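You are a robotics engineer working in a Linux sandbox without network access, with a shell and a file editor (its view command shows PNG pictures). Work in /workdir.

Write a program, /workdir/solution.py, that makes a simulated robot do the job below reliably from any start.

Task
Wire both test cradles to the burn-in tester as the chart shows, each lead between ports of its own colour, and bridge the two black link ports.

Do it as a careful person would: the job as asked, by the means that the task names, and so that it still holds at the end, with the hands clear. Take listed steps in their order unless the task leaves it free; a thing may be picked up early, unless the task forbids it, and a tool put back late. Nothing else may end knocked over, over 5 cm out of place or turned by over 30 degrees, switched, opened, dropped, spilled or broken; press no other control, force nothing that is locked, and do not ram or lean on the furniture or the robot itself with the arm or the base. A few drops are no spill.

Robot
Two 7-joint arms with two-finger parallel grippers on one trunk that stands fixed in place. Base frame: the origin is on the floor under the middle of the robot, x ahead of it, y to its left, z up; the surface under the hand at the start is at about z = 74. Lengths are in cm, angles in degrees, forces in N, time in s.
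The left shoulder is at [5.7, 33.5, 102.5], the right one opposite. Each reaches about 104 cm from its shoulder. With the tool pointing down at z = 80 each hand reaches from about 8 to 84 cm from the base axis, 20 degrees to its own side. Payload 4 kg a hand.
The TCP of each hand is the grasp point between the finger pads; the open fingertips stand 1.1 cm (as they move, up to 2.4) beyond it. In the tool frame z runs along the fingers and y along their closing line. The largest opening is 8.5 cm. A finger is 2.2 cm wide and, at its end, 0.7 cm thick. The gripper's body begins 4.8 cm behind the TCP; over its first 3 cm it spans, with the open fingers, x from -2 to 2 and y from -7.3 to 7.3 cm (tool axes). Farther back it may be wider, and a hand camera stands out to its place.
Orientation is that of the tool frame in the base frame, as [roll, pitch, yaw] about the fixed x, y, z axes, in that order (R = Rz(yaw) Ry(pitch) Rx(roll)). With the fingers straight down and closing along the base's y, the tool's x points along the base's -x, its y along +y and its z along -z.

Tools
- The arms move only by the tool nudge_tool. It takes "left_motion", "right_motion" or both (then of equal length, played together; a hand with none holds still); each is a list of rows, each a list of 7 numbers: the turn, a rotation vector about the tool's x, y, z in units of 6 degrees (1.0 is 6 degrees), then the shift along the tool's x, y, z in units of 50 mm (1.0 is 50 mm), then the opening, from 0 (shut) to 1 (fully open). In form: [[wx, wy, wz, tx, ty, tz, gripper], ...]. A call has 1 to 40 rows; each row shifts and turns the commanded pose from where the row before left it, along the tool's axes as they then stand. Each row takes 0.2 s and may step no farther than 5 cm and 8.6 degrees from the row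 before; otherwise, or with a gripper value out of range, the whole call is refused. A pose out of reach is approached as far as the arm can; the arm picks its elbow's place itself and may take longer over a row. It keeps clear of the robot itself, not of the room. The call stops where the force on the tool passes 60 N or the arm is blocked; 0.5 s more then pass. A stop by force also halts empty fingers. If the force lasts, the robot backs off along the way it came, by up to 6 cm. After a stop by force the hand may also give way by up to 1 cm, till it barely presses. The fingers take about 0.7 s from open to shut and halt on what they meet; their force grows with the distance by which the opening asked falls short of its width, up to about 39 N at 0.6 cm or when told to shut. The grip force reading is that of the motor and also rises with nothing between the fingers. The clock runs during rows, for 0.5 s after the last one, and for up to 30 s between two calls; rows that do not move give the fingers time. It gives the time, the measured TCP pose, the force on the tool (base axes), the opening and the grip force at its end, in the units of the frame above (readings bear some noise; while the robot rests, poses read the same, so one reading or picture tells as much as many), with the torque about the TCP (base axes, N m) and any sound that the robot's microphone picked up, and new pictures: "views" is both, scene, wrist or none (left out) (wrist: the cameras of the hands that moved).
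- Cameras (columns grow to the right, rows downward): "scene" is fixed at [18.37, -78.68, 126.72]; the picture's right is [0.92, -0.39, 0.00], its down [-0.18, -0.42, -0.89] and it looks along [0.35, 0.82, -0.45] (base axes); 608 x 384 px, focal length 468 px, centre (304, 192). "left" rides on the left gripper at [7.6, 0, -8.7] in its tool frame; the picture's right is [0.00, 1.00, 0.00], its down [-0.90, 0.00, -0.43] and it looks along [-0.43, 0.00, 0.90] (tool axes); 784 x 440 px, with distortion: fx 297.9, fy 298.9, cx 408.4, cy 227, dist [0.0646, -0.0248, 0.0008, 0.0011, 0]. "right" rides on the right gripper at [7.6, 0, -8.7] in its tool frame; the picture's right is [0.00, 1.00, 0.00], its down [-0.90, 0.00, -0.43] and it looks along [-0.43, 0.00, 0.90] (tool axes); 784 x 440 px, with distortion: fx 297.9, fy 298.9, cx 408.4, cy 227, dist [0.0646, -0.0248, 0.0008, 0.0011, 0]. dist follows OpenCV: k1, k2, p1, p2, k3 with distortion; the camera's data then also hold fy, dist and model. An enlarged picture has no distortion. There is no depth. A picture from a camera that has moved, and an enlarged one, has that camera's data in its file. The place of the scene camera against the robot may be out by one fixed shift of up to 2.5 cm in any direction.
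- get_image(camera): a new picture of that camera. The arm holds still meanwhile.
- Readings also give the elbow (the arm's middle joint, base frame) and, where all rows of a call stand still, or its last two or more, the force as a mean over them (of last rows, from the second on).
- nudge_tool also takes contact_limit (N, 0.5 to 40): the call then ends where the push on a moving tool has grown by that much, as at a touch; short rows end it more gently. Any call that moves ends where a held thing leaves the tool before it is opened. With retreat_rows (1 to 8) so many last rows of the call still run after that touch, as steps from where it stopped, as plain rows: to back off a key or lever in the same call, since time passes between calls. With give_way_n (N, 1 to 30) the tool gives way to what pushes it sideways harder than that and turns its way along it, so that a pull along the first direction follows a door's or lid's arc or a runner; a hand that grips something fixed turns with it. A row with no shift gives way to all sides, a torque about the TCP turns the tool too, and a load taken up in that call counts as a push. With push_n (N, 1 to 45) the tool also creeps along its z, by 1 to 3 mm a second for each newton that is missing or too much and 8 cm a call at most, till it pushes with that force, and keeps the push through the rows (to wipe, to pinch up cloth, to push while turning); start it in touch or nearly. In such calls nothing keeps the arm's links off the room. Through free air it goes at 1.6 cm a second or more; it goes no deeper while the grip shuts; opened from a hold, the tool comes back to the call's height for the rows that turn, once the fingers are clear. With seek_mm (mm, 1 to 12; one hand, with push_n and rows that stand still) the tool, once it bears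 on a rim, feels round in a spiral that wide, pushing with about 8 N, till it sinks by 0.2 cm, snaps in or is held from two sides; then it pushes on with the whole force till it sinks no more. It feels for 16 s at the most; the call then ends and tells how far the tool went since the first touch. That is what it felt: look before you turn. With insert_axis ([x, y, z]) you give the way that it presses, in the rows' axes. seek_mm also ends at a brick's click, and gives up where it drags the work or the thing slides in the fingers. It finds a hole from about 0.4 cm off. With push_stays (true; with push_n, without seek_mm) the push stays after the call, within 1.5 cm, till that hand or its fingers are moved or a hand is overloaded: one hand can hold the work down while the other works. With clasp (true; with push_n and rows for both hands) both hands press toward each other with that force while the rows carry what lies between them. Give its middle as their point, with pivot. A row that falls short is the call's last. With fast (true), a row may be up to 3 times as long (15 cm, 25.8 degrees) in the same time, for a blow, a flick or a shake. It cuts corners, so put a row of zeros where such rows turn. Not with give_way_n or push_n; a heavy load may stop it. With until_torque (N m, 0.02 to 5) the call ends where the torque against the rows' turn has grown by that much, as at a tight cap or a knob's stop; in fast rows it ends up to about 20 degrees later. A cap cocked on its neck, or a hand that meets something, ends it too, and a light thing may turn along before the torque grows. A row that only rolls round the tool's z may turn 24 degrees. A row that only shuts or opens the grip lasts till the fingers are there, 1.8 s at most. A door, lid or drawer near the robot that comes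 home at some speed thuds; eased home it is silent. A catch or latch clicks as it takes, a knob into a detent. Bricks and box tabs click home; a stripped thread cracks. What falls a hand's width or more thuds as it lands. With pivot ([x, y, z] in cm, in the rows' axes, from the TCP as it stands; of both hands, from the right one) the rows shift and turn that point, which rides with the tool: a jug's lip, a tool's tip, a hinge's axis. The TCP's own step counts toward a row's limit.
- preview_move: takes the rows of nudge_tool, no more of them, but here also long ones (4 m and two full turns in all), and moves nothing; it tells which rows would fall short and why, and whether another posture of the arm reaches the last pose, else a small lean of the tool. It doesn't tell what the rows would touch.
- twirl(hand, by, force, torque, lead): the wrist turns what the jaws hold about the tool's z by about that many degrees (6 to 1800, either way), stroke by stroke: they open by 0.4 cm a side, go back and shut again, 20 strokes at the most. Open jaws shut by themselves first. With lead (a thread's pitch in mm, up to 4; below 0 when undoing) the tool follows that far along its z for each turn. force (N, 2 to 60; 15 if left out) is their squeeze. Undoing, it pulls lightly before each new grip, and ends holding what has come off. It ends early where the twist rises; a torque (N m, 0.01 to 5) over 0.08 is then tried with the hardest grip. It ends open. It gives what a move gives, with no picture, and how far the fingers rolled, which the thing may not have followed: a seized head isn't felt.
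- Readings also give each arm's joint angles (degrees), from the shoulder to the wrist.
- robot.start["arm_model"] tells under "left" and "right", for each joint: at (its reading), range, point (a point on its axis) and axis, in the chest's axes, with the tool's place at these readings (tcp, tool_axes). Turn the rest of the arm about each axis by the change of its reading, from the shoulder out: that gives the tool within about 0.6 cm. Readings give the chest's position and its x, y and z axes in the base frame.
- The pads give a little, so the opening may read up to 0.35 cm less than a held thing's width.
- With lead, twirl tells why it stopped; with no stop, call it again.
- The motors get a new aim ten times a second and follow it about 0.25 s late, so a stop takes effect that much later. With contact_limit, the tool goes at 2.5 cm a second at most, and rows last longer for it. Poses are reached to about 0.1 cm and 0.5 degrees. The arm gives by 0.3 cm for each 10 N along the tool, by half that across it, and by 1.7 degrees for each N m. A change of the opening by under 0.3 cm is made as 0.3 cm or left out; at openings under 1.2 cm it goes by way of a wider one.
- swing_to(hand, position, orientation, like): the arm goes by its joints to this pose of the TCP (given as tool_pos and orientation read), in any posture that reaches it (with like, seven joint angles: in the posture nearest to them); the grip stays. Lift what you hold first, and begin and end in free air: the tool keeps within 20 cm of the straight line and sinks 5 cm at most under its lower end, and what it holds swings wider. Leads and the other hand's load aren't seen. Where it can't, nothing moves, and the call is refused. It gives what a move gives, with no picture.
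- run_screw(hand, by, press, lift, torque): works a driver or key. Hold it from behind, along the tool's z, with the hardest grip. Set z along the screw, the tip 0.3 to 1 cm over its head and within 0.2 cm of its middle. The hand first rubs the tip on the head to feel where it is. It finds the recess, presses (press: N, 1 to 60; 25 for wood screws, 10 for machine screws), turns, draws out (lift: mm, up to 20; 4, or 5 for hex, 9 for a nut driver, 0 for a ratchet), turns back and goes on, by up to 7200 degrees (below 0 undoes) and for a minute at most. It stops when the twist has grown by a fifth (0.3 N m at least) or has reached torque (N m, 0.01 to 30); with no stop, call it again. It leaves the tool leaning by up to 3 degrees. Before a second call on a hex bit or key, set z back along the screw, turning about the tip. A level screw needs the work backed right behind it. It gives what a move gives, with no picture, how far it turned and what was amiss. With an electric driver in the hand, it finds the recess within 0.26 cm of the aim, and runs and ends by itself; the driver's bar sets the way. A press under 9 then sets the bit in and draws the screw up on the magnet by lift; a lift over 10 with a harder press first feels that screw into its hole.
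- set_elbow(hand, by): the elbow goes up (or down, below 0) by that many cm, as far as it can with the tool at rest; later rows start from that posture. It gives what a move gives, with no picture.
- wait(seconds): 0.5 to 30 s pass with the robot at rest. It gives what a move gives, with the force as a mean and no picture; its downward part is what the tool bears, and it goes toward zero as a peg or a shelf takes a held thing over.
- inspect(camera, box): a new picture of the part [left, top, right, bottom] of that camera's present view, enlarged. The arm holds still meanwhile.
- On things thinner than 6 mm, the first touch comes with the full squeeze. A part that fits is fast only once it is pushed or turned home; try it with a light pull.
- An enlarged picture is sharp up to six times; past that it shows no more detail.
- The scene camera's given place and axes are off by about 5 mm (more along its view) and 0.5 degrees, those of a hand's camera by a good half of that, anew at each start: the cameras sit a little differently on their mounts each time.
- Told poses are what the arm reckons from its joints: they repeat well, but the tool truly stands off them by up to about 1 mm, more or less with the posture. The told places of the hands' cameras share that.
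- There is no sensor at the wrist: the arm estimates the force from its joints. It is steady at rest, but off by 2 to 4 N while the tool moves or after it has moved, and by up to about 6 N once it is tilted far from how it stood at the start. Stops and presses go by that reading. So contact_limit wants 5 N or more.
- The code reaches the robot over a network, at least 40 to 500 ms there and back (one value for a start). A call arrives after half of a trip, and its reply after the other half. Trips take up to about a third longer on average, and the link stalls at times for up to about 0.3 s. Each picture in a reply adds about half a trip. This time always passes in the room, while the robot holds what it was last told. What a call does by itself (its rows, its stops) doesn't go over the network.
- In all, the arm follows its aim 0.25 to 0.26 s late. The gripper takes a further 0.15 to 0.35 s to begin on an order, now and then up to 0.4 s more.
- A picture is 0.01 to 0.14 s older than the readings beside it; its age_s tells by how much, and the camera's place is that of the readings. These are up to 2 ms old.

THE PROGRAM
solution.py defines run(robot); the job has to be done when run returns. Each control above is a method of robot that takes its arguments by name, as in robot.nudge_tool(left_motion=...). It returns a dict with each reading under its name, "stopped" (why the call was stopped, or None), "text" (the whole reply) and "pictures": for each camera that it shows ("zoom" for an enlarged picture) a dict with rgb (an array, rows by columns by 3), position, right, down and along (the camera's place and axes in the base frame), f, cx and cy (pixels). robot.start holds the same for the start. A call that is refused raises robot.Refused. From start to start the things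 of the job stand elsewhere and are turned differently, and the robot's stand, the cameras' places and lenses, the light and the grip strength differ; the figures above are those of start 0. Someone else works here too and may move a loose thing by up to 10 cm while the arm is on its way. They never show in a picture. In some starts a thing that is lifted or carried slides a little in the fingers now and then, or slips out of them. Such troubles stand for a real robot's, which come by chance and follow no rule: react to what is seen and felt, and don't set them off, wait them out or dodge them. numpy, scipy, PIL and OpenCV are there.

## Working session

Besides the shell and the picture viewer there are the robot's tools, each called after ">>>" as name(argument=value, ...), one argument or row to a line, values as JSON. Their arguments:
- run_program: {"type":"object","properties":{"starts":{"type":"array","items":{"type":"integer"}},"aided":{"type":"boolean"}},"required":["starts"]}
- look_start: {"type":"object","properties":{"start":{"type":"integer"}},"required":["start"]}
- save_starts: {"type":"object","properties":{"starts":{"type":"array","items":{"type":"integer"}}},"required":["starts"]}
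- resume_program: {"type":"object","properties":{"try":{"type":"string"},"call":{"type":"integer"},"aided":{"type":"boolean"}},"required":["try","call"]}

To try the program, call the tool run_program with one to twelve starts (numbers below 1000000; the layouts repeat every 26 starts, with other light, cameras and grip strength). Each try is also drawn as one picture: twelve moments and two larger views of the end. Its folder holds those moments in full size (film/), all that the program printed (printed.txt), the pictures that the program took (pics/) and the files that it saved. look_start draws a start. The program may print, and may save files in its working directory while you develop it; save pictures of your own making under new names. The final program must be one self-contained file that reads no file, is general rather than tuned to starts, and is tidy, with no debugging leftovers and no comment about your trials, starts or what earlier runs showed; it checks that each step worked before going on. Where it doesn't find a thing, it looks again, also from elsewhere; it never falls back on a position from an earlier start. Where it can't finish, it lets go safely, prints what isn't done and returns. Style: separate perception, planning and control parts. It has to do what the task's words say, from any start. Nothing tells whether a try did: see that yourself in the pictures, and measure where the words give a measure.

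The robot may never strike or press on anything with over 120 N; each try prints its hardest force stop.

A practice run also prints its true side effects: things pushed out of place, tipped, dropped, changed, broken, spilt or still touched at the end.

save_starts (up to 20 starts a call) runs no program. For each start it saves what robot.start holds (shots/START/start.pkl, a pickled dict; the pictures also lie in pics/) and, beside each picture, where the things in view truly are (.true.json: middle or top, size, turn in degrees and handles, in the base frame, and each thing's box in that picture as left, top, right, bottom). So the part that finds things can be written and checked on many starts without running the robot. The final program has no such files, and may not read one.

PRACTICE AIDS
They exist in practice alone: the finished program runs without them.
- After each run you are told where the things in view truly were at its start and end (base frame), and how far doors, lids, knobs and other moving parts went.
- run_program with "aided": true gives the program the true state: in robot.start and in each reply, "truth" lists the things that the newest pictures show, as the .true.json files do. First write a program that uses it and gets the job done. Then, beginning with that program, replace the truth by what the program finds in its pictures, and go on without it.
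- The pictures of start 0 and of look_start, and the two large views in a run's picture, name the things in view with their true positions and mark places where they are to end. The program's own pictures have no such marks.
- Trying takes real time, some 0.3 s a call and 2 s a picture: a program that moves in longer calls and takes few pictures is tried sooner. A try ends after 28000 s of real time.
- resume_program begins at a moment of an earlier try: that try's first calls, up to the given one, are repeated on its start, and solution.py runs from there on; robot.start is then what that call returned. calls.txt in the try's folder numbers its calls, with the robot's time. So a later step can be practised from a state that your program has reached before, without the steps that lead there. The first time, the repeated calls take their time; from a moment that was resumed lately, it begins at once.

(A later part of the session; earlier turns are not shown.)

```bash
cd /workdir/dev; cat hooks.py; cat off.py; cat t9.py; cat sum.py; cat pick.py; cat story.py; cat ctx_144.py; cat call.py
```

```text
# ---- development hooks ----
import pickle, time, os, sys, traceback
_log = open('log.txt', 'w')
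def LOG(*a):
    print(*[np.round(x, 2).tolist() if isinstance(x, np.ndarray) else (round(float(x), 2) if isinstance(x, (float, np.floating)) else x) for x in a], file=_log, flush=True)
_n = [0]; _calls = [0]
_vi = View.__init__
def _view_init(self, picture, camera, tool, opening):
    _vi(self, picture, camera, tool, opening); self.index = _n[0]; _n[0] += 1
    with open('views.pkl', 'ab') as f: pickle.dump((self.index, camera.mount_error, camera.table_colour, tool.p, tool.R, opening), f)
View.__init__ = _view_init
_pl = Arm._play
def _play(self, rows, **o):
    before = self.reply; ok = _pl(self, rows, **o)
    if self.reply is before: LOG('NOTE REFUSED')
    pass; r = self.reply; h = self.hand
    extra = [l for l in r['text'].split('\n') if l and not l.startswith(('left', 'right', 'chest', 'clock'))]
    LOG('   mv', h[0], 't', r['clock'], len(rows), o, r[h + '_tool_pos'], r[h + '_orientation'], 'F', r[h + '_ft_force'], 'w', self.width, 'j7', r[h + '_joint angles'][6], extra)
    return ok
Arm._play = _play
_rs = read_scene
def read_scene(views, rig, low, high, doubt):
    t = time.time(); sc = _rs(views, rig, low, high, doubt)
    with open('scenes.pkl', 'ab') as f: pickle.dump(([v.index for v in views], rig.ports, low, high, doubt), f)
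    LOG('SCENE', views[0].index, 'cpu', time.time() - t, 'wall', int(_wall()), ' '.join('%s%s(%.1f,%.1f,%.1f|%d q%.2f%s)' % (COLOUR_NAME[p.colour][:3], '' if p.port is None else p.port, *(p.pose.p - [0, 0, 74]), p.pose.yaw, p.quality, '' if p.partner else ' single') for p in sc.plugs if p.port is None))
    return sc
def _wall(): return os.fstat(_log.fileno()).st_mtime % 100000
_ps = Planner.steps
def _steps(self, scene, home):
    t = time.time(); r = _ps(self, scene, home); LOG('  plan cpu', time.time() - t, len(r))
    with open('plans.pkl', 'ab') as f: pickle.dump((_n[0], self.clutter, set(home), self.hand), f)
    return r
Planner.steps = _steps
import sys,glob,json,os,time
sys.path.insert(0,'/workdir/dev')
import cam as _cam
from montage import montage
LOG=lambda *a:None; _n=[0]
for _f in sorted(glob.glob('/workdir/src/*.py')): exec(compile(open(_f).read(),_f,'exec'))
np.set_printoptions(precision=2,suppress=True,linewidth=160)
def files(run): return [f for f in sorted(glob.glob(f'/workdir/runs/{run}/pics/*.png'),key=lambda f:(int(f.split('/')[-1].split('_')[0]),f)) if '/000_' not in f]
_a=np.radians(25.53)
MOUNT=Pose([7.6,0,-8.69],np.array([[0,1,0],[-np.cos(_a),0,-np.sin(_a)],[-np.sin(_a),0,np.cos(_a)]]).T)
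def mkview(f,camera,opening=8.5):
    p=_cam.load(f); told=Pose(p['position'],np.column_stack([p['right'],p['down'],p['along']]))
    return View(p,camera,told@MOUNT.inverse(),opening)
PAL=np.zeros((256,3),np.uint8); PAL[0]=(200,200,200); PAL[1]=(0,0,255);PAL[2]=(255,0,0);PAL[3]=(0,180,0);PAL[4]=(0,220,255);PAL[5]=(0,0,0);PAL[9]=(255,0,255)
def bgr(v): return np.ascontiguousarray((v.rgb*140).clip(0,255).astype(np.uint8)[:,:,::-1])
def calib006(s):
    F=files(f'006_start{s}'); cams={'left':Camera(),'right':Camera()}
    rig0=find_rig(mkview(F[0],cams['left'])); out={}
    for h,o in(('left',1),('right',12)):
        if h=='right': mkview(F[20],cams[h])
        vs=[mkview(f,cams[h]) for f in F[o:o+7]]
        e,rig,sup=calibrate(vs,rig0); cams[h].mount_error=e
        out[h]=(cams[h],rig,sup,F[o:o+11])
    return out
def draw_scene(sc,rig,low,high,clutter=None,res=12):
    W,H=int((high[1]-low[1])*res),int((high[0]-low[0])*res); im=np.full((H,W,3),225,np.uint8)
    px=lambda P:np.column_stack([(high[1]-P[:,1])*res,(high[0]-P[:,0])*res]).astype(int)
    P=sc.cords[np.argsort(sc.cords[:,2])]
    if clutter is not None:
        for q in px(clutter): cv2.circle(im,tuple(q),2,(200,120,200),-1)
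    for q,p in zip(px(P),P):
        c=cv2.applyColorMap(np.uint8([[np.clip((p[2]-rig.table)/5*255,0,255)]]),cv2.COLORMAP_JET)[0,0]
        cv2.rectangle(im,tuple(q-1),tuple(q+1),tuple(map(int,c)),-1)
    for q in px(rig.ports): cv2.circle(im,tuple(q),3,(0,0,0),1)
    for p in sc.plugs:
        o=px(p.pose.to_world([[1.4,.65,0],[1.4,0,0],[3,0,0],[1.4,0,0],[1.4,-.65,0],[-1.4,-.65,0],[-1.4,.65,0]])); cv2.polylines(im,[o.astype(np.int32)],True,(255,0,255),1)
        if p.partner is not None: cv2.line(im,*map(tuple,px(np.array([p.pose.p,p.partner.pose.p]))),(255,200,0),1)
    return im
import pickle
def _loadall(f):
    out=[]
    with open(f,'rb') as fh:
        while True:
            try: out.append(pickle.load(fh))
            except EOFError: return out
class Run:
    def __init__(s,name):
        s.name=name; d=f'/workdir/runs/{name}'; s.F=files(name); s.V=_loadall(d+'/views.pkl'); s.S=_loadall(d+'/scenes.pkl')
    def view(s,i):
        _,e,tc,p,R,o=s.V[i]; v=View(_cam.load(s.F[i]),Camera(e,tc),Pose(p,R),o); v.index=i; return v
    def args(s,first):
        idx,ports,low,high,plugged=next(x for x in s.S if x[0][0]==first)
        return [s.view(i) for i in idx],Rig(ports),low,high,plugged
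def topview(v,rig,yc,hw=22,res=11,z=0.6,xr=(-32,4)):
    xs=rig.frame.p[0]+np.arange(xr[1],xr[0],-1/res); ys=np.arange(yc+hw,yc-hw,-1/res)
    X,Y=np.meshgrid(xs,ys,indexing='ij')
    return np.ascontiguousarray(sample(bgr(v),v.project(np.stack([X,Y,np.full_like(X,rig.table+z)],-1))))
from off import *
# t9.py run:first ... : two top views of a survey near a point
ims=[];lab=[]
for a in sys.argv[1:]:
    n,i=a.split(':'); R=Run(n); i=int(i); idx,ports,low,high,_=min(R.S,key=lambda x:abs(x[0][0]-i)); rig=Rig(ports); s=1 if low[1]-rig.frame.p[1]>-30 else -1; yc=rig.frame.p[1]+s*19
    j=min(idx,key=lambda i:np.linalg.norm(R.V[i][3][:2]-[rig.frame.p[0]-7,yc]))
    ims.append(topview(R.view(j),rig,yc,20,11,1.0,(-24,3))); lab.append(f'{n[9:]}:{idx[0]}')
montage(ims,4,'/workdir/view/m1.png',1,lab)
import sys,glob,re
# sum.py prefix [-v] : steps and anything unusual (only unusual steps without -v)
V='-v' in sys.argv
for d in sorted(glob.glob(f'/workdir/runs/{sys.argv[1]}*')):
    rows=[]; first=None; t=0; n=0; slides=0; w0=w1=None; last=''
    for l in open(d+'/log.txt'):
        l=l.rstrip()
        if l.startswith('   mv'): t=float(l.split()[3])
        if l.startswith('SCENE'):
            first=l.split()[1]; w1=int(l.split()[5]); w0=w0 or w1
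        elif l.startswith('STEP'):
            m=re.match(r'STEP (\w+) \[(.*?), (.*?), (.*?)\] (\S+) port (\S+) cost (\S+) (\S+) open (\S+) tip (\S+) entry (.*) place \[(.*?), (.*?), .* rank (\d+)',l)
            c,x,y,z,yaw,port,cost,gc,op,tip,en,px,py,rank=m.groups(); n+=1; slides+=port=='None'
            rows.append([f'{first} {c[:3]}({float(x):.0f},{float(y):.0f}|{yaw})>'+(port if port!="None" else f'({float(px):.0f},{float(py):.0f})')+f' g{float(gc):.1f}'+('' if en=='None' else ' e'+re.sub(r'(\.\d)\d',r'\1',en.replace(', 0.0]',']').replace(' ','')))+(" TOW" if "tow True" in l else "")+(f" r{rank}" if rank!='0' else ''),''])
        elif not rows: continue
        elif l.startswith('  ready'):
            m=re.search(r'q (\S+) \[(.*?), (.*?),',l)
            if m and (float(m[1])<0.55 or abs(float(m[2]))>0.4 or abs(float(m[3]))>0.4): rows[-1][1]+=f' rq{m[1]}({m[2]},{m[3]})'
        elif l.startswith('  sight'):
            m=re.search(r'sight (\d+) q (\S+) \[(.*?), (.*?), (.*?)\] \[.*?, (.*?),',l)
            if float(m[2])<0.5 or abs(float(m[3]))>0.3 or abs(float(m[5]))>0.2 or abs(float(m[6]))>3: rows[-1][1]+=f' s{m[1]}q{m[2]}({m[3]},{m[5]},{m[6]})'
        elif l.startswith('  hole None'): rows[-1][1]+=' nohole'
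        elif l.startswith('  seek'): rows[-1][1]+=' SEEK'+l.split()[-1]
        elif l.startswith('  HOME'): last=l.split()[3]
        elif l.startswith('  relaxed'):
            p=l.split()
            if abs(float(p[2]))>0.2 or float(p[2])>0.12 or last!='True': rows[-1][1]+=f' home{p[1]}({p[2]},{p[3]}){last[0]}'
        elif l.startswith(('FAILED','NOSTEP','NOTE','OUT (')): rows[-1][1]+=' '+l
        elif 'passed its limit' in l: rows[-1][1]+=' FORCESTOP'
    pr=open(d+'/printed.txt').read().strip().split('\n')[-1][:150] if glob.glob(d+'/printed.txt') else '?'
    print('==',d.split('/')[-1],'L%d'%(int(d.split('start')[-1])%26),n,'steps',slides,'slides','t',t,'wall',w0,w1,pr)
    for a,b in rows:
        if V or b: print(' ',a+b)
import sys,glob
sys.path.insert(0,'/workdir/dev')
from montage import montage
# pick.py cols scale run:idx,idx ...
files=[];lab=[]
for a in sys.argv[3:]:
    run,idx=a.split(':'); fs=[f for f in sorted(glob.glob(f'/workdir/runs/{run}/pics/*.png'),key=lambda f:(int(f.split('/')[-1].split('_')[0]),f)) if '/000_' not in f]
    for i in idx.split(','):
        ii=range(int(i.split('~')[0]),int(i.split('~')[1])+1) if '~' in i else [int(i)]
        for j in ii: files.append(fs[j]); lab.append(f'{run[4:]}:{j}')
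montage(files,int(sys.argv[1]),'/workdir/view/m1.png',float(sys.argv[2]),lab)
from off import *
# story.py run [first last] : one top view for each survey
R=Run(sys.argv[1]); a,b=(int(sys.argv[2]),int(sys.argv[3])) if len(sys.argv)>2 else (0,9999); ims=[];lab=[]
for idx,ports,low,high,pl in R.S:
    if not a<=idx[0]<=b: continue
    rig=Rig(ports); s=1 if low[1]-rig.frame.p[1]>-30 else -1; yc=rig.frame.p[1]+s*17
    i=min(idx,key=lambda i:np.linalg.norm(R.V[i][3][:2]-[rig.frame.p[0]-12,yc]))
    ims.append(topview(R.view(i),rig,yc,22,8.6,1.5,(-27,3))); lab.append(idx[0])
montage(ims,5,'/workdir/view/m1.png',1,lab)

PORTS=[[69.4793, 38.5714, 78.221], [69.4794, 35.5714, 78.2203], [69.4795, 32.5713, 78.2197], [69.4797, 29.5713, 78.2191], [69.4799, 23.0864, 78.2197], [69.4801, 20.085, 78.2172], [69.4802, 17.0836, 78.2166], [69.4808, 14.0824, 78.2149], [69.4802, 10.0461, 78.2151], [69.4807, 7.0473, 78.2145], [69.4802, 3.0476, 78.2126], [69.4808, 0.0447, 78.2121], [69.4813, -2.9566, 78.2114], [69.4812, -5.9592, 78.2103], [69.4821, -12.4567, 78.2098], [69.482, -15.4591, 78.2101], [69.4817, -18.4598, 78.2079], [69.4812, -21.4597, 78.209]]
ERR=[0.1982, 0.2221, 0.1915, 0.133, -0.2355, -0.0841]
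TC=[114.0, 110.0, 105.0]
STEPS_PER_TURN=10
def run(robot):
    w=Worker(robot,'right'); w.rig=Rig(PORTS); w.arm.camera=Camera(np.array(ERR),np.array(TC))
    home=set(w.survey(0).seated)
    w.work(home); w.park()
import sys,re
# call.py run pattern : the call number of the last move before the log line that starts with the pattern
run,pat=sys.argv[1:3]; t=None
for l in open(f'/workdir/runs/{run}/log.txt'):
    if l.startswith('   mv'): t=float(l.split()[3])
    if l.strip().startswith(pat): break
print([l.strip() for l in open(f'/workdir/runs/{run}/calls.txt') if abs(float(l.split()[1])-t)<0.35])
```

```bash
cd /workdir/dev; python sum.py 030_start160 -v | cut -c1-260 | tail -50
```

```text
== 030_start160 L4 33 steps 17 slides t 2038.5 wall 84523 87086 Not wired: red from tester to cradle B
  9 bla(57,4|1)>(53,2) g0.0
  15 red(56,29|2)>(54,28) g0.0
  21 gre(56,33|-17)>(52,32) g0.1
  27 yel(59,18|20)>(53,19) g0.1
  33 bla(57,8|2)>(54,6) g0.0
  39 gre(58,36|-18)>(52,35) g0.1
  45 yel(58,14|13)>(56,15) g0.1
  51 yel(56,15|16)>(50,21) g0.1
  57 yel(54,22|25)>(53,21) g0.1
  63 red(55,25|1)>(54,25) g0.0
  69 bla(54,3|-4)>9 g0.0
  78 bla(59,9|21)>8 g0.0 NOTE rock 20 -0.04 True
  87 red(55,25|3)>4 g0.2
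  96 red(56,29|41)>0 g0.8
  105 yel(56,15|16)>7 g0.0
  114 yel(56,22|67)>3 g0.2 s121q0.37(-0.36,0.12,-12.32) SEEK-1.53
  123 blu(50,9|-9)>5 g0.0
  132 blu(62,14|-25)>(55,9) g3.0 e[-0.6,1.8] TOW NOTE snag [49.86, 10.32, 85.97] [7.2, 0.4, -7.2]
  138 blu(62,15|-4)>(53,16) g2.8 e[-0.8,1.8] TOW NOTE taut True 7.86 [10.2, -0.3, 4.7]
  144 blu(62,15|-12)>(53,17) g1.2 TOW
  150 blu(55,20|15)>1 g2.2 e[2.9,0.7]
  159 gre(53,32|-24)>6 g1.7 e[-3.8,1.6]
  168 gre(55,34|63)>2 g1.4 e[-0.6,1.0]
  191 gre(58,-30|39)>(53,-28) g0.0
  197 gre(57,-28|46)>(53,-27) g0.0 NOTE taut False 2.54 [0.8, -0.4, -2.6]
  203 gre(60,-34|28)>(52,-34) g0.1 NOTE taut False 1.27 [-0.6, 0.9, -2.3]
  209 blu(54,-2|9)>11 g0.0
  218 blu(59,-9|-9)>15 g0.0
  227 yel(53,-11|-2)>13 g0.6
  236 red(52,-18|-4)>(52,-12) g1.3 e[-1.8,-0.8] NOTE snag [52.62, -13.03, 85.81] [2.3, -4.3, -6.4]
  242 yel(59,-15|-12)>17 g0.2
  251 gre(55,-27|49)>12 g0.8 e[-1.1,0.2]
  260 gre(57,-30|-26)>16 g0.0 NOSTEP 0 NOSTEP 0 NOSTEP 0 NOSTEP 0 NOSTEP 0 NOSTEP 0 NOSTEP 0 NOSTEP 0 NOSTEP 0 NOSTEP 0 NOSTEP 0 NOSTEP 0
```

```bash
cd /workdir/dev; python t9.py 030_start160:185 030_start160:227 030_start160:236 030_start160:242 030_start160:251 030_start160:260 030_start160:269 030_start160:281; grep SCENE ../runs/030_start160/log.txt | tail -22 | cut -c1-330
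```

```text
SCENE 203 cpu 16.45 wall 86204 red(51.7,-18.1,0.8|-4 q0.97) red(50.6,-22.0,0.7|-4 q0.97) blu(54.4,-2.1,0.7|9 q0.95) blu(54.1,-6.2,0.7|4 q0.92) gre(55.0,-27.5,0.7|48 q0.97) gre(60.2,-34.0,0.7|28 q0.96) yel(52.6,-11.1,0.7|-1 q0.94) yel(51.9,-14.0,0.7|-2 q0.93)
SCENE 209 cpu 6.14 wall 86259 red(50.6,-22.0,0.7|-5 q0.94) red(51.7,-18.1,0.8|-4 q0.92) blu(54.4,-2.1,0.7|9 q0.94) blu(54.1,-6.2,0.7|5 q0.93) gre(55.0,-27.5,0.7|48 q0.96) gre(59.2,-33.8,0.7|31 q0.94) yel(51.9,-14.0,0.7|-3 q0.95) yel(52.6,-11.1,0.7|-2 q0.92)
SCENE 218 cpu 7.79 wall 86334 red(50.6,-22.0,0.7|-4 q0.95) red(51.7,-18.1,0.8|-4 q0.93) blu(59.3,-9.1,0.7|-8 q0.89) gre(55.1,-27.5,0.7|48 q0.97) gre(59.2,-33.9,0.7|31 q0.95) yel(52.5,-11.1,0.7|-1 q0.94) yel(51.9,-14.1,0.7|-2 q0.91)
SCENE 227 cpu 6.81 wall 86408 red(50.6,-22.0,0.7|-4 q0.96) red(51.7,-18.1,0.8|-3 q0.85) gre(55.1,-27.5,0.7|48 q0.97) gre(59.2,-33.8,0.7|31 q0.95) yel(51.9,-14.0,0.7|-2 q0.90) yel(52.5,-11.1,0.8|-2 q0.88)
SCENE 236 cpu 7.45 wall 86491 red(50.6,-22.0,0.7|-4 q0.97) red(51.7,-18.1,0.8|-4 q0.81) gre(55.1,-27.5,0.7|48 q0.97) gre(59.2,-33.8,0.7|31 q0.97) yel(55.5,-18.0,0.7|-33 q0.87)
SCENE 242 cpu 5.73 wall 86570 red(51.7,-18.0,0.8|-3 q0.99) red(50.6,-22.0,0.7|-4 q0.93) gre(55.0,-27.5,0.7|48 q0.98) gre(59.2,-33.8,0.7|31 q0.97) yel(59.5,-14.5,0.8|-12 q0.89)
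SCENE 251 cpu 5.42 wall 86652 red(50.6,-22.1,0.7|-4 q0.95 single) gre(55.0,-27.5,0.7|48 q0.97) gre(59.2,-33.8,0.7|31 q0.97)
SCENE 260 cpu 8.38 wall 86739 red(50.7,-22.0,0.8|-5 q0.89 single) gre(57.4,-30.2,0.8|-26 q0.95)
SCENE 269 cpu 4.22 wall 86820 red(50.6,-22.0,0.7|-4 q0.94 single)
SCENE 275 cpu 5.27 wall 86842 red(50.6,-22.1,0.8|-5 q0.89 single)
SCENE 281 cpu 5.4 wall 86863 red(50.6,-22.1,0.7|-4 q0.97 single) yel(49.0,16.3,1.6|138 q0.47)
SCENE 287 cpu 7.08 wall 86884 red(50.6,-22.0,0.7|-4 q0.97 single) blu(58.8,-49.7,0.7|-85 q0.40 single) yel(48.5,16.6,1.7|131 q0.48)
SCENE 293 cpu 1.4 wall 86908 
SCENE 299 cpu 4.17 wall 86924 red(50.6,-22.0,0.7|-4 q0.96 single)
SCENE 305 cpu 5.19 wall 86944 red(50.6,-22.1,0.7|-4 q0.93 single)
SCENE 311 cpu 5.83 wall 86964 red(50.6,-22.1,0.8|-4 q0.98 single)
SCENE 317 cpu 6.53 wall 86985 red(50.6,-22.1,0.7|-4 q0.95 single) blu(58.7,-49.6,0.7|-86 q0.40 single) yel(50.0,15.1,2.5|146 q0.53)
SCENE 323 cpu 1.35 wall 87010 
SCENE 329 cpu 6.15 wall 87025 red(50.6,-22.0,0.7|-4 q0.93 single)
SCENE 335 cpu 4.58 wall 87046 red(50.6,-22.1,0.8|-5 q0.94 single)
SCENE 341 cpu 5.05 wall 87066 red(50.6,-22.1,0.8|-4 q0.94 single)
SCENE 347 cpu 6.37 wall 87086 red(50.6,-22.1,0.7|-4 q0.95 single) blu(58.7,-49.6,0.7|-84 q0.41 single) yel(48.8,15.9,2.3|135 q0.48)
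```

View /workdir/view/m1.png

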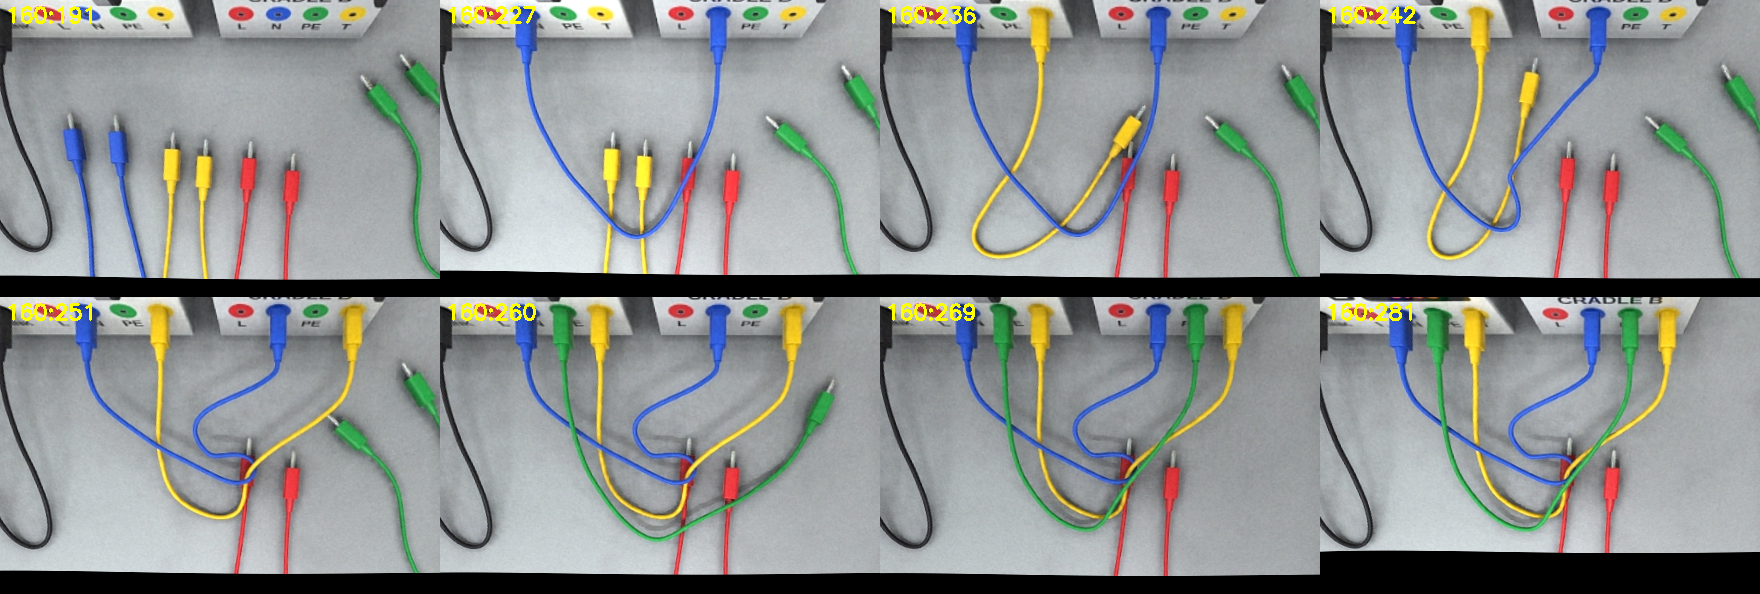

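```bash
cd /workdir/dev; python sum.py 030_start170 -v | cut -c1-260 | tail -60; python story.py 030_start170 0 200
```

```text
== 030_start170 L14 50 steps 32 slides t 2734.5 wall 84542 88088 Not wired: blue from cradle A to tester; blue from tester to cradle B
  9 yel(64,26|0)>(58,23) g0.0
  15 bla(63,10|-15)>(59,9) g0.1
  21 gre(61,42|-3)>(58,41) g0.0
  27 gre(59,41|-11)>(58,42) g0.1
  33 yel(61,24|-7)>(58,26) g0.0
  39 yel(64,30|0)>(59,27) g0.0
  45 yel(62,29|-8)>(56,26) g0.0
  51 red(57,30|-1)>(56,31) g0.0
  57 yel(59,28|-12)>(56,27) g0.1
  63 yel(59,25|3)>(58,23) g0.0
  69 bla(64,13|-15)>(62,16) g0.1
  75 bla(62,15|-10)>(62,14) g0.1
  81 bla(60,9|-20)>9 g0.0
  90 bla(63,16|-2)>8 g0.0
  99 blu(59,13|42)>(58,15) g0.9 e[1.0,0.5]
  105 blu(62,12|15)>(60,20) g0.1
  111 blu(62,14|19)>(61,15) g0.1
  117 red(56,31|2)>4 g0.0
  126 red(59,35|42)>0 g0.0
  135 blu(61,15|26)>5 g0.0 NOTE rock 20 -0.24 True
  144 blu(64,23|64)>(59,19) g1.4 TOW
  150 blu(62,21|73)>(54,19) g1.1 e[-1.1,0.3]
  156 blu(63,22|62)>(59,22) g1.6 e[-2.8,-0.8]
  162 blu(62,22|71)>(58,21) g0.5
  168 blu(65,21|52)>(64,15) g1.4 TOW
  174 blu(67,16|39)>(61,15) g1.3 TOW
  180 blu(66,18|47)>(60,16) g1.4 TOW
  186 blu(66,17|45)>(60,16) g1.4 TOW
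  192 blu(63,20|55)>1 g5.0 e[-0.1,-3.0] rq0.34(-0.07,-0.38) FAILED the plug is not where it was
  199 blu(65,21|45)>(63,15) g1.3 TOW
  213 gre(63,-23|1)>(58,-26) g0.0
  219 gre(63,-19|2)>(58,-22) g0.0
  225 yel(64,-0|-1)>(59,-3) g0.0
  231 yel(65,3|4)>(59,6) g0.9 e[1.2,0.0]
  237 yel(62,5|16)>(58,6) g0.1
  243 red(55,-12|-9)>10 g0.0
  252 red(54,-16|-49)>14 g0.9 e[0.9,0.7]
  261 yel(63,-1|6)>17 g0.0 NOTE rock 20 -0.32 True
  270 yel(61,5|30)>13 g1.2 e[-0.6,-1.0]
  279 blu(55,0|-27)>11 g0.2
  288 blu(57,-8|124)>(51,-9) g0.1
  294 gre(60,-20|-10)>12 g1.4 e[-2.9,0.5]
  303 gre(59,-23|-60)>16 g0.5 NOSTEP 288 NOSTEP 0 NOSTEP 0 NOSTEP 0
  336 yel(58,25|2)>7 g1.6 e[-1.6,-1.0]
  345 yel(58,28|53)>3 g0.7 s352q0.52(0.28,-0.36,-11.95)
  354 gre(60,38|-2)>6 g3.0 e[-0.2,-5.5]
  363 gre(63,43|69)>2 g1.0 NOSTEP 0 NOSTEP 0
  384 blu(67,17|35)>(61,16) g1.7 TOW NOSTEP 0 NOSTEP 0 NOSTEP 0 NOSTEP 0 NOSTEP 0 NOSTEP 0 NOSTEP 0 NOSTEP 0
  438 blu(65,17|48)>(57,15) g1.4 TOW NOTE snag [52.44, 9.42, 86.9] [5.3, 2.8, -7.9] NOSTEP 0 NOSTEP 0 NOSTEP 0 NOSTEP 0
  468 blu(61,15|45)>15 g2.8 e[-2.9,-2.9] FAILED the plug was held back on the way NOSTEP 0 NOSTEP 0 NOSTEP 0 NOSTEP 0
```

View /workdir/view/m1.png

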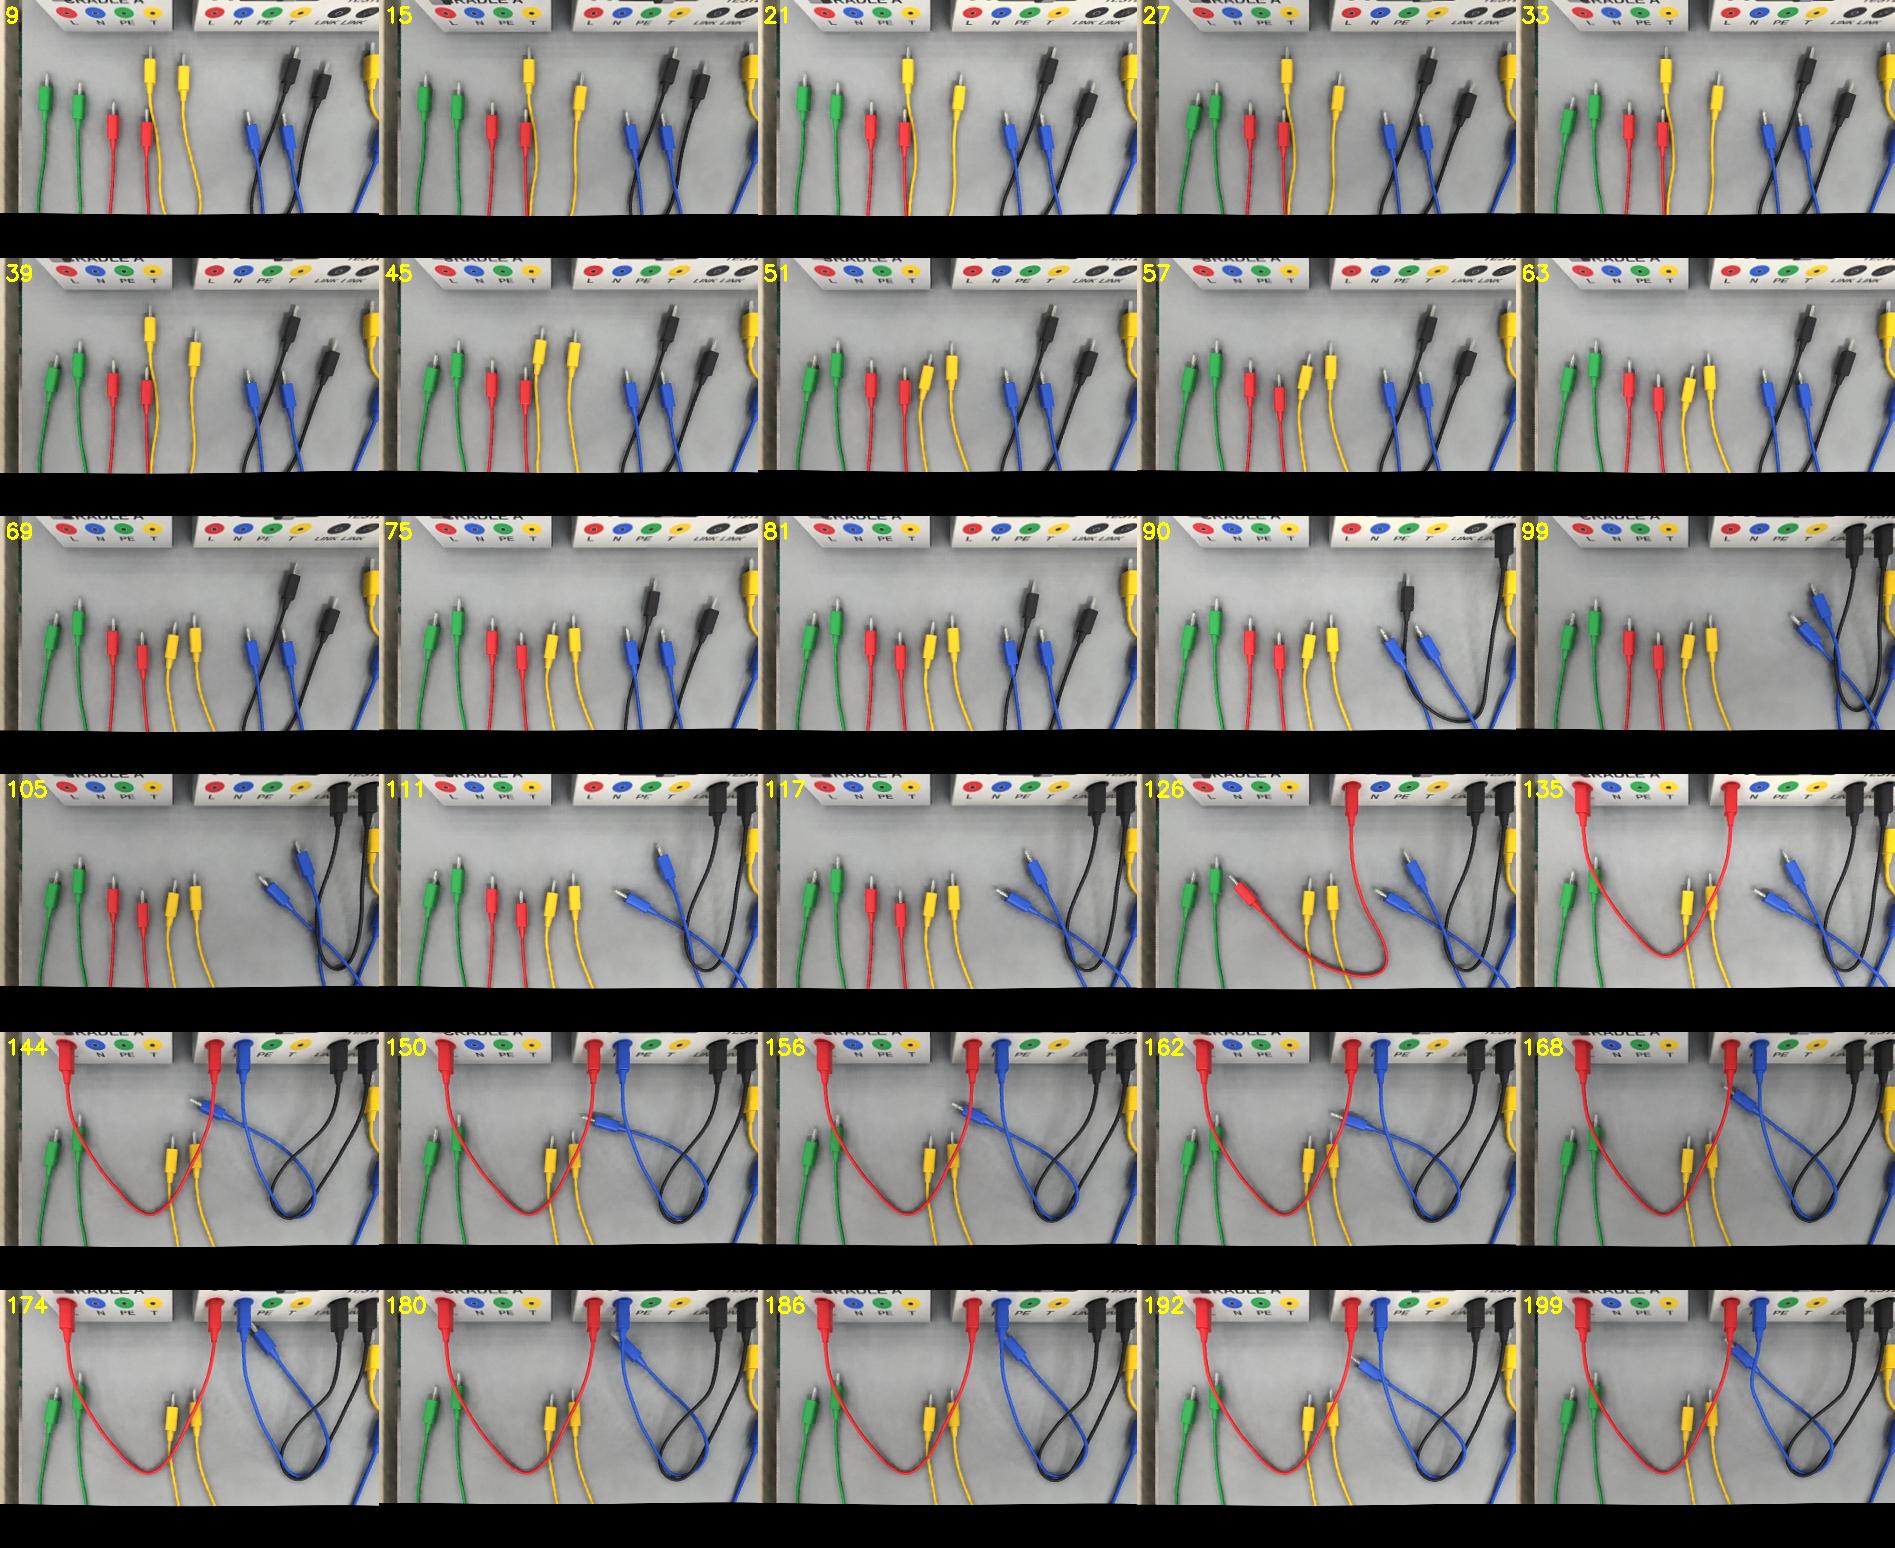

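```bash
cd /workdir/dev; python story.py 030_start170 205 400; grep SCENE ../runs/030_start170/log.txt | sed -n '31,60p' | cut -c1-260
```

```text
SCENE 213 cpu 8.54 wall 86231 red(53.7,-16.2,0.8|-9 q0.96) red(55.2,-12.3,0.8|-9 q0.95) blu(56.0,2.5,0.9|-16 q0.96) blu(54.0,-1.1,0.9|-16 q0.94) blu(66.8,17.2,0.8|35 q0.84) gre(63.4,-18.5,0.8|1 q0.99) gre(62.7,-22.6,0.7|1 q0.98) yel(64.8,3.6,0.8|-1 q0.95) yel(
SCENE 219 cpu 6.43 wall 86280 red(53.7,-16.2,0.8|-8 q0.98) red(55.1,-12.4,0.8|-8 q0.96) blu(56.0,2.5,0.8|-16 q0.96) blu(54.0,-1.1,0.8|-16 q0.93) blu(66.8,17.2,0.7|35 q0.76) gre(63.4,-18.5,0.7|1 q0.99) gre(59.7,-24.5,0.7|-4 q0.92) yel(64.8,3.6,0.8|-1 q0.92) yel
SCENE 225 cpu 6.07 wall 86323 red(53.7,-16.2,0.8|-8 q0.97) red(55.1,-12.3,0.8|-8 q0.91) blu(56.0,2.5,0.9|-16 q0.95) blu(54.1,-1.1,0.9|-16 q0.92) blu(66.8,17.2,0.8|36 q0.83 single) gre(60.2,-20.0,0.7|-9 q1.00) gre(59.7,-24.5,0.7|-8 q0.98) yel(64.8,3.6,0.9|-1 q0
SCENE 231 cpu 6.48 wall 86365 red(53.7,-16.2,0.9|-9 q0.97) red(55.1,-12.4,0.8|-9 q0.92) blu(56.0,2.5,0.8|-16 q1.00) blu(54.1,-1.1,0.8|-16 q0.93) blu(66.8,17.2,0.8|35 q0.84) gre(60.2,-20.0,0.8|-10 q0.98) gre(59.7,-24.5,0.8|-8 q0.95) yel(64.5,3.4,0.8|4 q0.94) ye
SCENE 237 cpu 9.99 wall 86418 red(53.7,-16.2,0.8|-9 q0.94) red(55.1,-12.4,0.8|-8 q0.93) blu(55.1,2.6,0.9|-21 q0.93) blu(54.0,-1.1,0.9|-17 q0.92) blu(66.8,17.2,0.8|35 q0.83) gre(59.7,-24.5,0.7|-8 q1.00) gre(60.2,-20.0,0.8|-10 q0.99) yel(62.0,5.0,0.8|15 q0.96) y
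SCENE 243 cpu 7.0 wall 86470 red(55.1,-12.4,0.8|-9 q0.97) red(53.7,-16.2,0.9|-8 q0.96) blu(54.0,-1.1,0.9|-17 q0.93) blu(54.8,2.6,0.8|-23 q0.93) blu(66.8,17.2,0.7|35 q0.80) gre(60.2,-20.0,0.8|-9 q0.99) gre(59.7,-24.5,0.8|-8 q0.99) yel(60.9,5.7,0.8|30 q0.95) yel
SCENE 252 cpu 8.25 wall 86555 red(54.1,-16.3,0.8|-48 q0.94) blu(54.0,-1.1,0.8|-17 q0.93) blu(66.8,17.2,0.8|35 q0.83) blu(54.8,2.6,0.8|-23 q0.79) gre(60.2,-20.0,0.7|-10 q0.99) gre(59.7,-24.5,0.8|-8 q0.99) yel(62.9,-0.6,0.8|5 q0.95) yel(60.9,5.7,0.8|29 q0.91)
SCENE 261 cpu 6.07 wall 86640 blu(54.8,2.6,0.8|-22 q0.92) blu(54.0,-1.1,0.9|-18 q0.78) blu(66.8,17.2,0.7|35 q0.76 single) gre(59.7,-24.5,0.7|-8 q1.00) gre(60.2,-20.0,0.7|-10 q0.97) yel(60.9,5.7,0.8|30 q0.91) yel(62.9,-0.6,0.8|5 q0.90)
SCENE 270 cpu 7.22 wall 86745 blu(54.0,-1.1,0.8|-17 q0.95) blu(54.9,2.6,0.8|-22 q0.94) blu(66.8,17.2,0.8|36 q0.80 single) gre(59.7,-24.5,0.8|-8 q0.99) gre(60.2,-20.0,0.7|-9 q0.96) yel(60.8,5.3,0.8|30 q0.94)
SCENE 279 cpu 5.76 wall 86836 blu(54.7,0.3,0.9|-27 q0.95) blu(52.9,-2.2,0.8|-25 q0.94) blu(66.8,17.2,0.8|36 q0.79 single) gre(59.7,-24.5,0.8|-8 q0.98) gre(60.2,-20.0,0.7|-9 q0.95)
SCENE 288 cpu 5.31 wall 86912 blu(66.8,17.2,0.8|35 q0.80) blu(57.0,-8.3,0.8|124 q0.79) gre(60.2,-20.0,0.7|-10 q0.97) gre(59.7,-24.5,0.7|-8 q0.94)
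SCENE 294 cpu 5.64 wall 86959 blu(55.9,-8.5,0.9|-66 q0.85) blu(66.8,17.2,0.8|36 q0.84) gre(59.7,-24.5,0.7|-8 q0.99) gre(60.2,-20.0,0.8|-10 q0.95)
SCENE 303 cpu 4.99 wall 87044 blu(55.8,-8.5,0.9|-66 q0.88) blu(66.8,17.2,0.8|35 q0.83) gre(59.0,-23.1,0.8|-60 q0.98)
SCENE 312 cpu 4.51 wall 87115 blu(66.8,17.2,0.7|36 q0.78) blu(55.9,-8.5,0.8|113 q0.75 single)
SCENE 318 cpu 5.74 wall 87140 blu(55.9,-8.6,0.8|-66 q0.89) blu(66.8,17.2,0.8|36 q0.78)
SCENE 324 cpu 5.73 wall 87162 blu(66.8,17.2,0.9|35 q0.91) blu(55.9,-8.5,0.9|114 q0.76)
SCENE 330 cpu 7.1 wall 87183 blu(55.9,-8.5,0.8|-66 q0.84) blu(66.8,17.2,0.7|35 q0.80)
SCENE 336 cpu 2.5 wall 87208 blu(66.7,17.0,0.9|38 q0.66 single) gre(58.4,41.7,0.7|-11 q0.98) gre(60.1,38.5,0.7|-2 q0.90) yel(57.6,27.4,0.7|-4 q0.94) yel(58.1,24.6,0.8|2 q0.88)
SCENE 345 cpu 2.74 wall 87292 blu(66.8,17.0,0.9|38 q0.60 single) gre(58.4,41.7,0.7|-11 q0.99) gre(60.1,38.5,0.7|-2 q0.91) yel(58.5,28.2,0.8|52 q0.98)
SCENE 354 cpu 2.08 wall 87364 blu(66.7,17.0,1.0|37 q0.64) gre(58.4,41.7,0.8|-11 q0.98) gre(60.1,38.5,0.8|-2 q0.90)
SCENE 363 cpu 2.12 wall 87459 blu(66.7,17.0,1.0|35 q0.57 single) gre(63.2,43.3,0.7|69 q0.94)
SCENE 372 cpu 1.53 wall 87526 blu(66.7,16.9,1.0|35 q0.55 single)
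SCENE 378 cpu 2.31 wall 87540 blu(66.8,17.0,0.8|36 q0.67 single)
SCENE 384 cpu 1.69 wall 87555 blu(66.8,17.0,0.8|35 q0.64)
SCENE 390 cpu 1.8 wall 87605 blu(65.0,17.5,1.0|48 q0.60 single)
SCENE 396 cpu 2.02 wall 87617 blu(65.1,17.5,0.8|46 q0.68)
SCENE 402 cpu 1.74 wall 87630 blu(65.0,17.4,0.8|44 q0.74 single)
SCENE 408 cpu 2.96 wall 87644 blu(65.0,17.5,1.0|48 q0.58)
SCENE 414 cpu 4.66 wall 87661 blu(55.9,-8.5,0.9|-66 q0.86) blu(65.1,17.6,0.8|44 q0.76)
SCENE 420 cpu 5.68 wall 87680 blu(55.9,-8.5,0.8|-65 q0.89) blu(65.1,17.6,0.8|45 q0.74)
```

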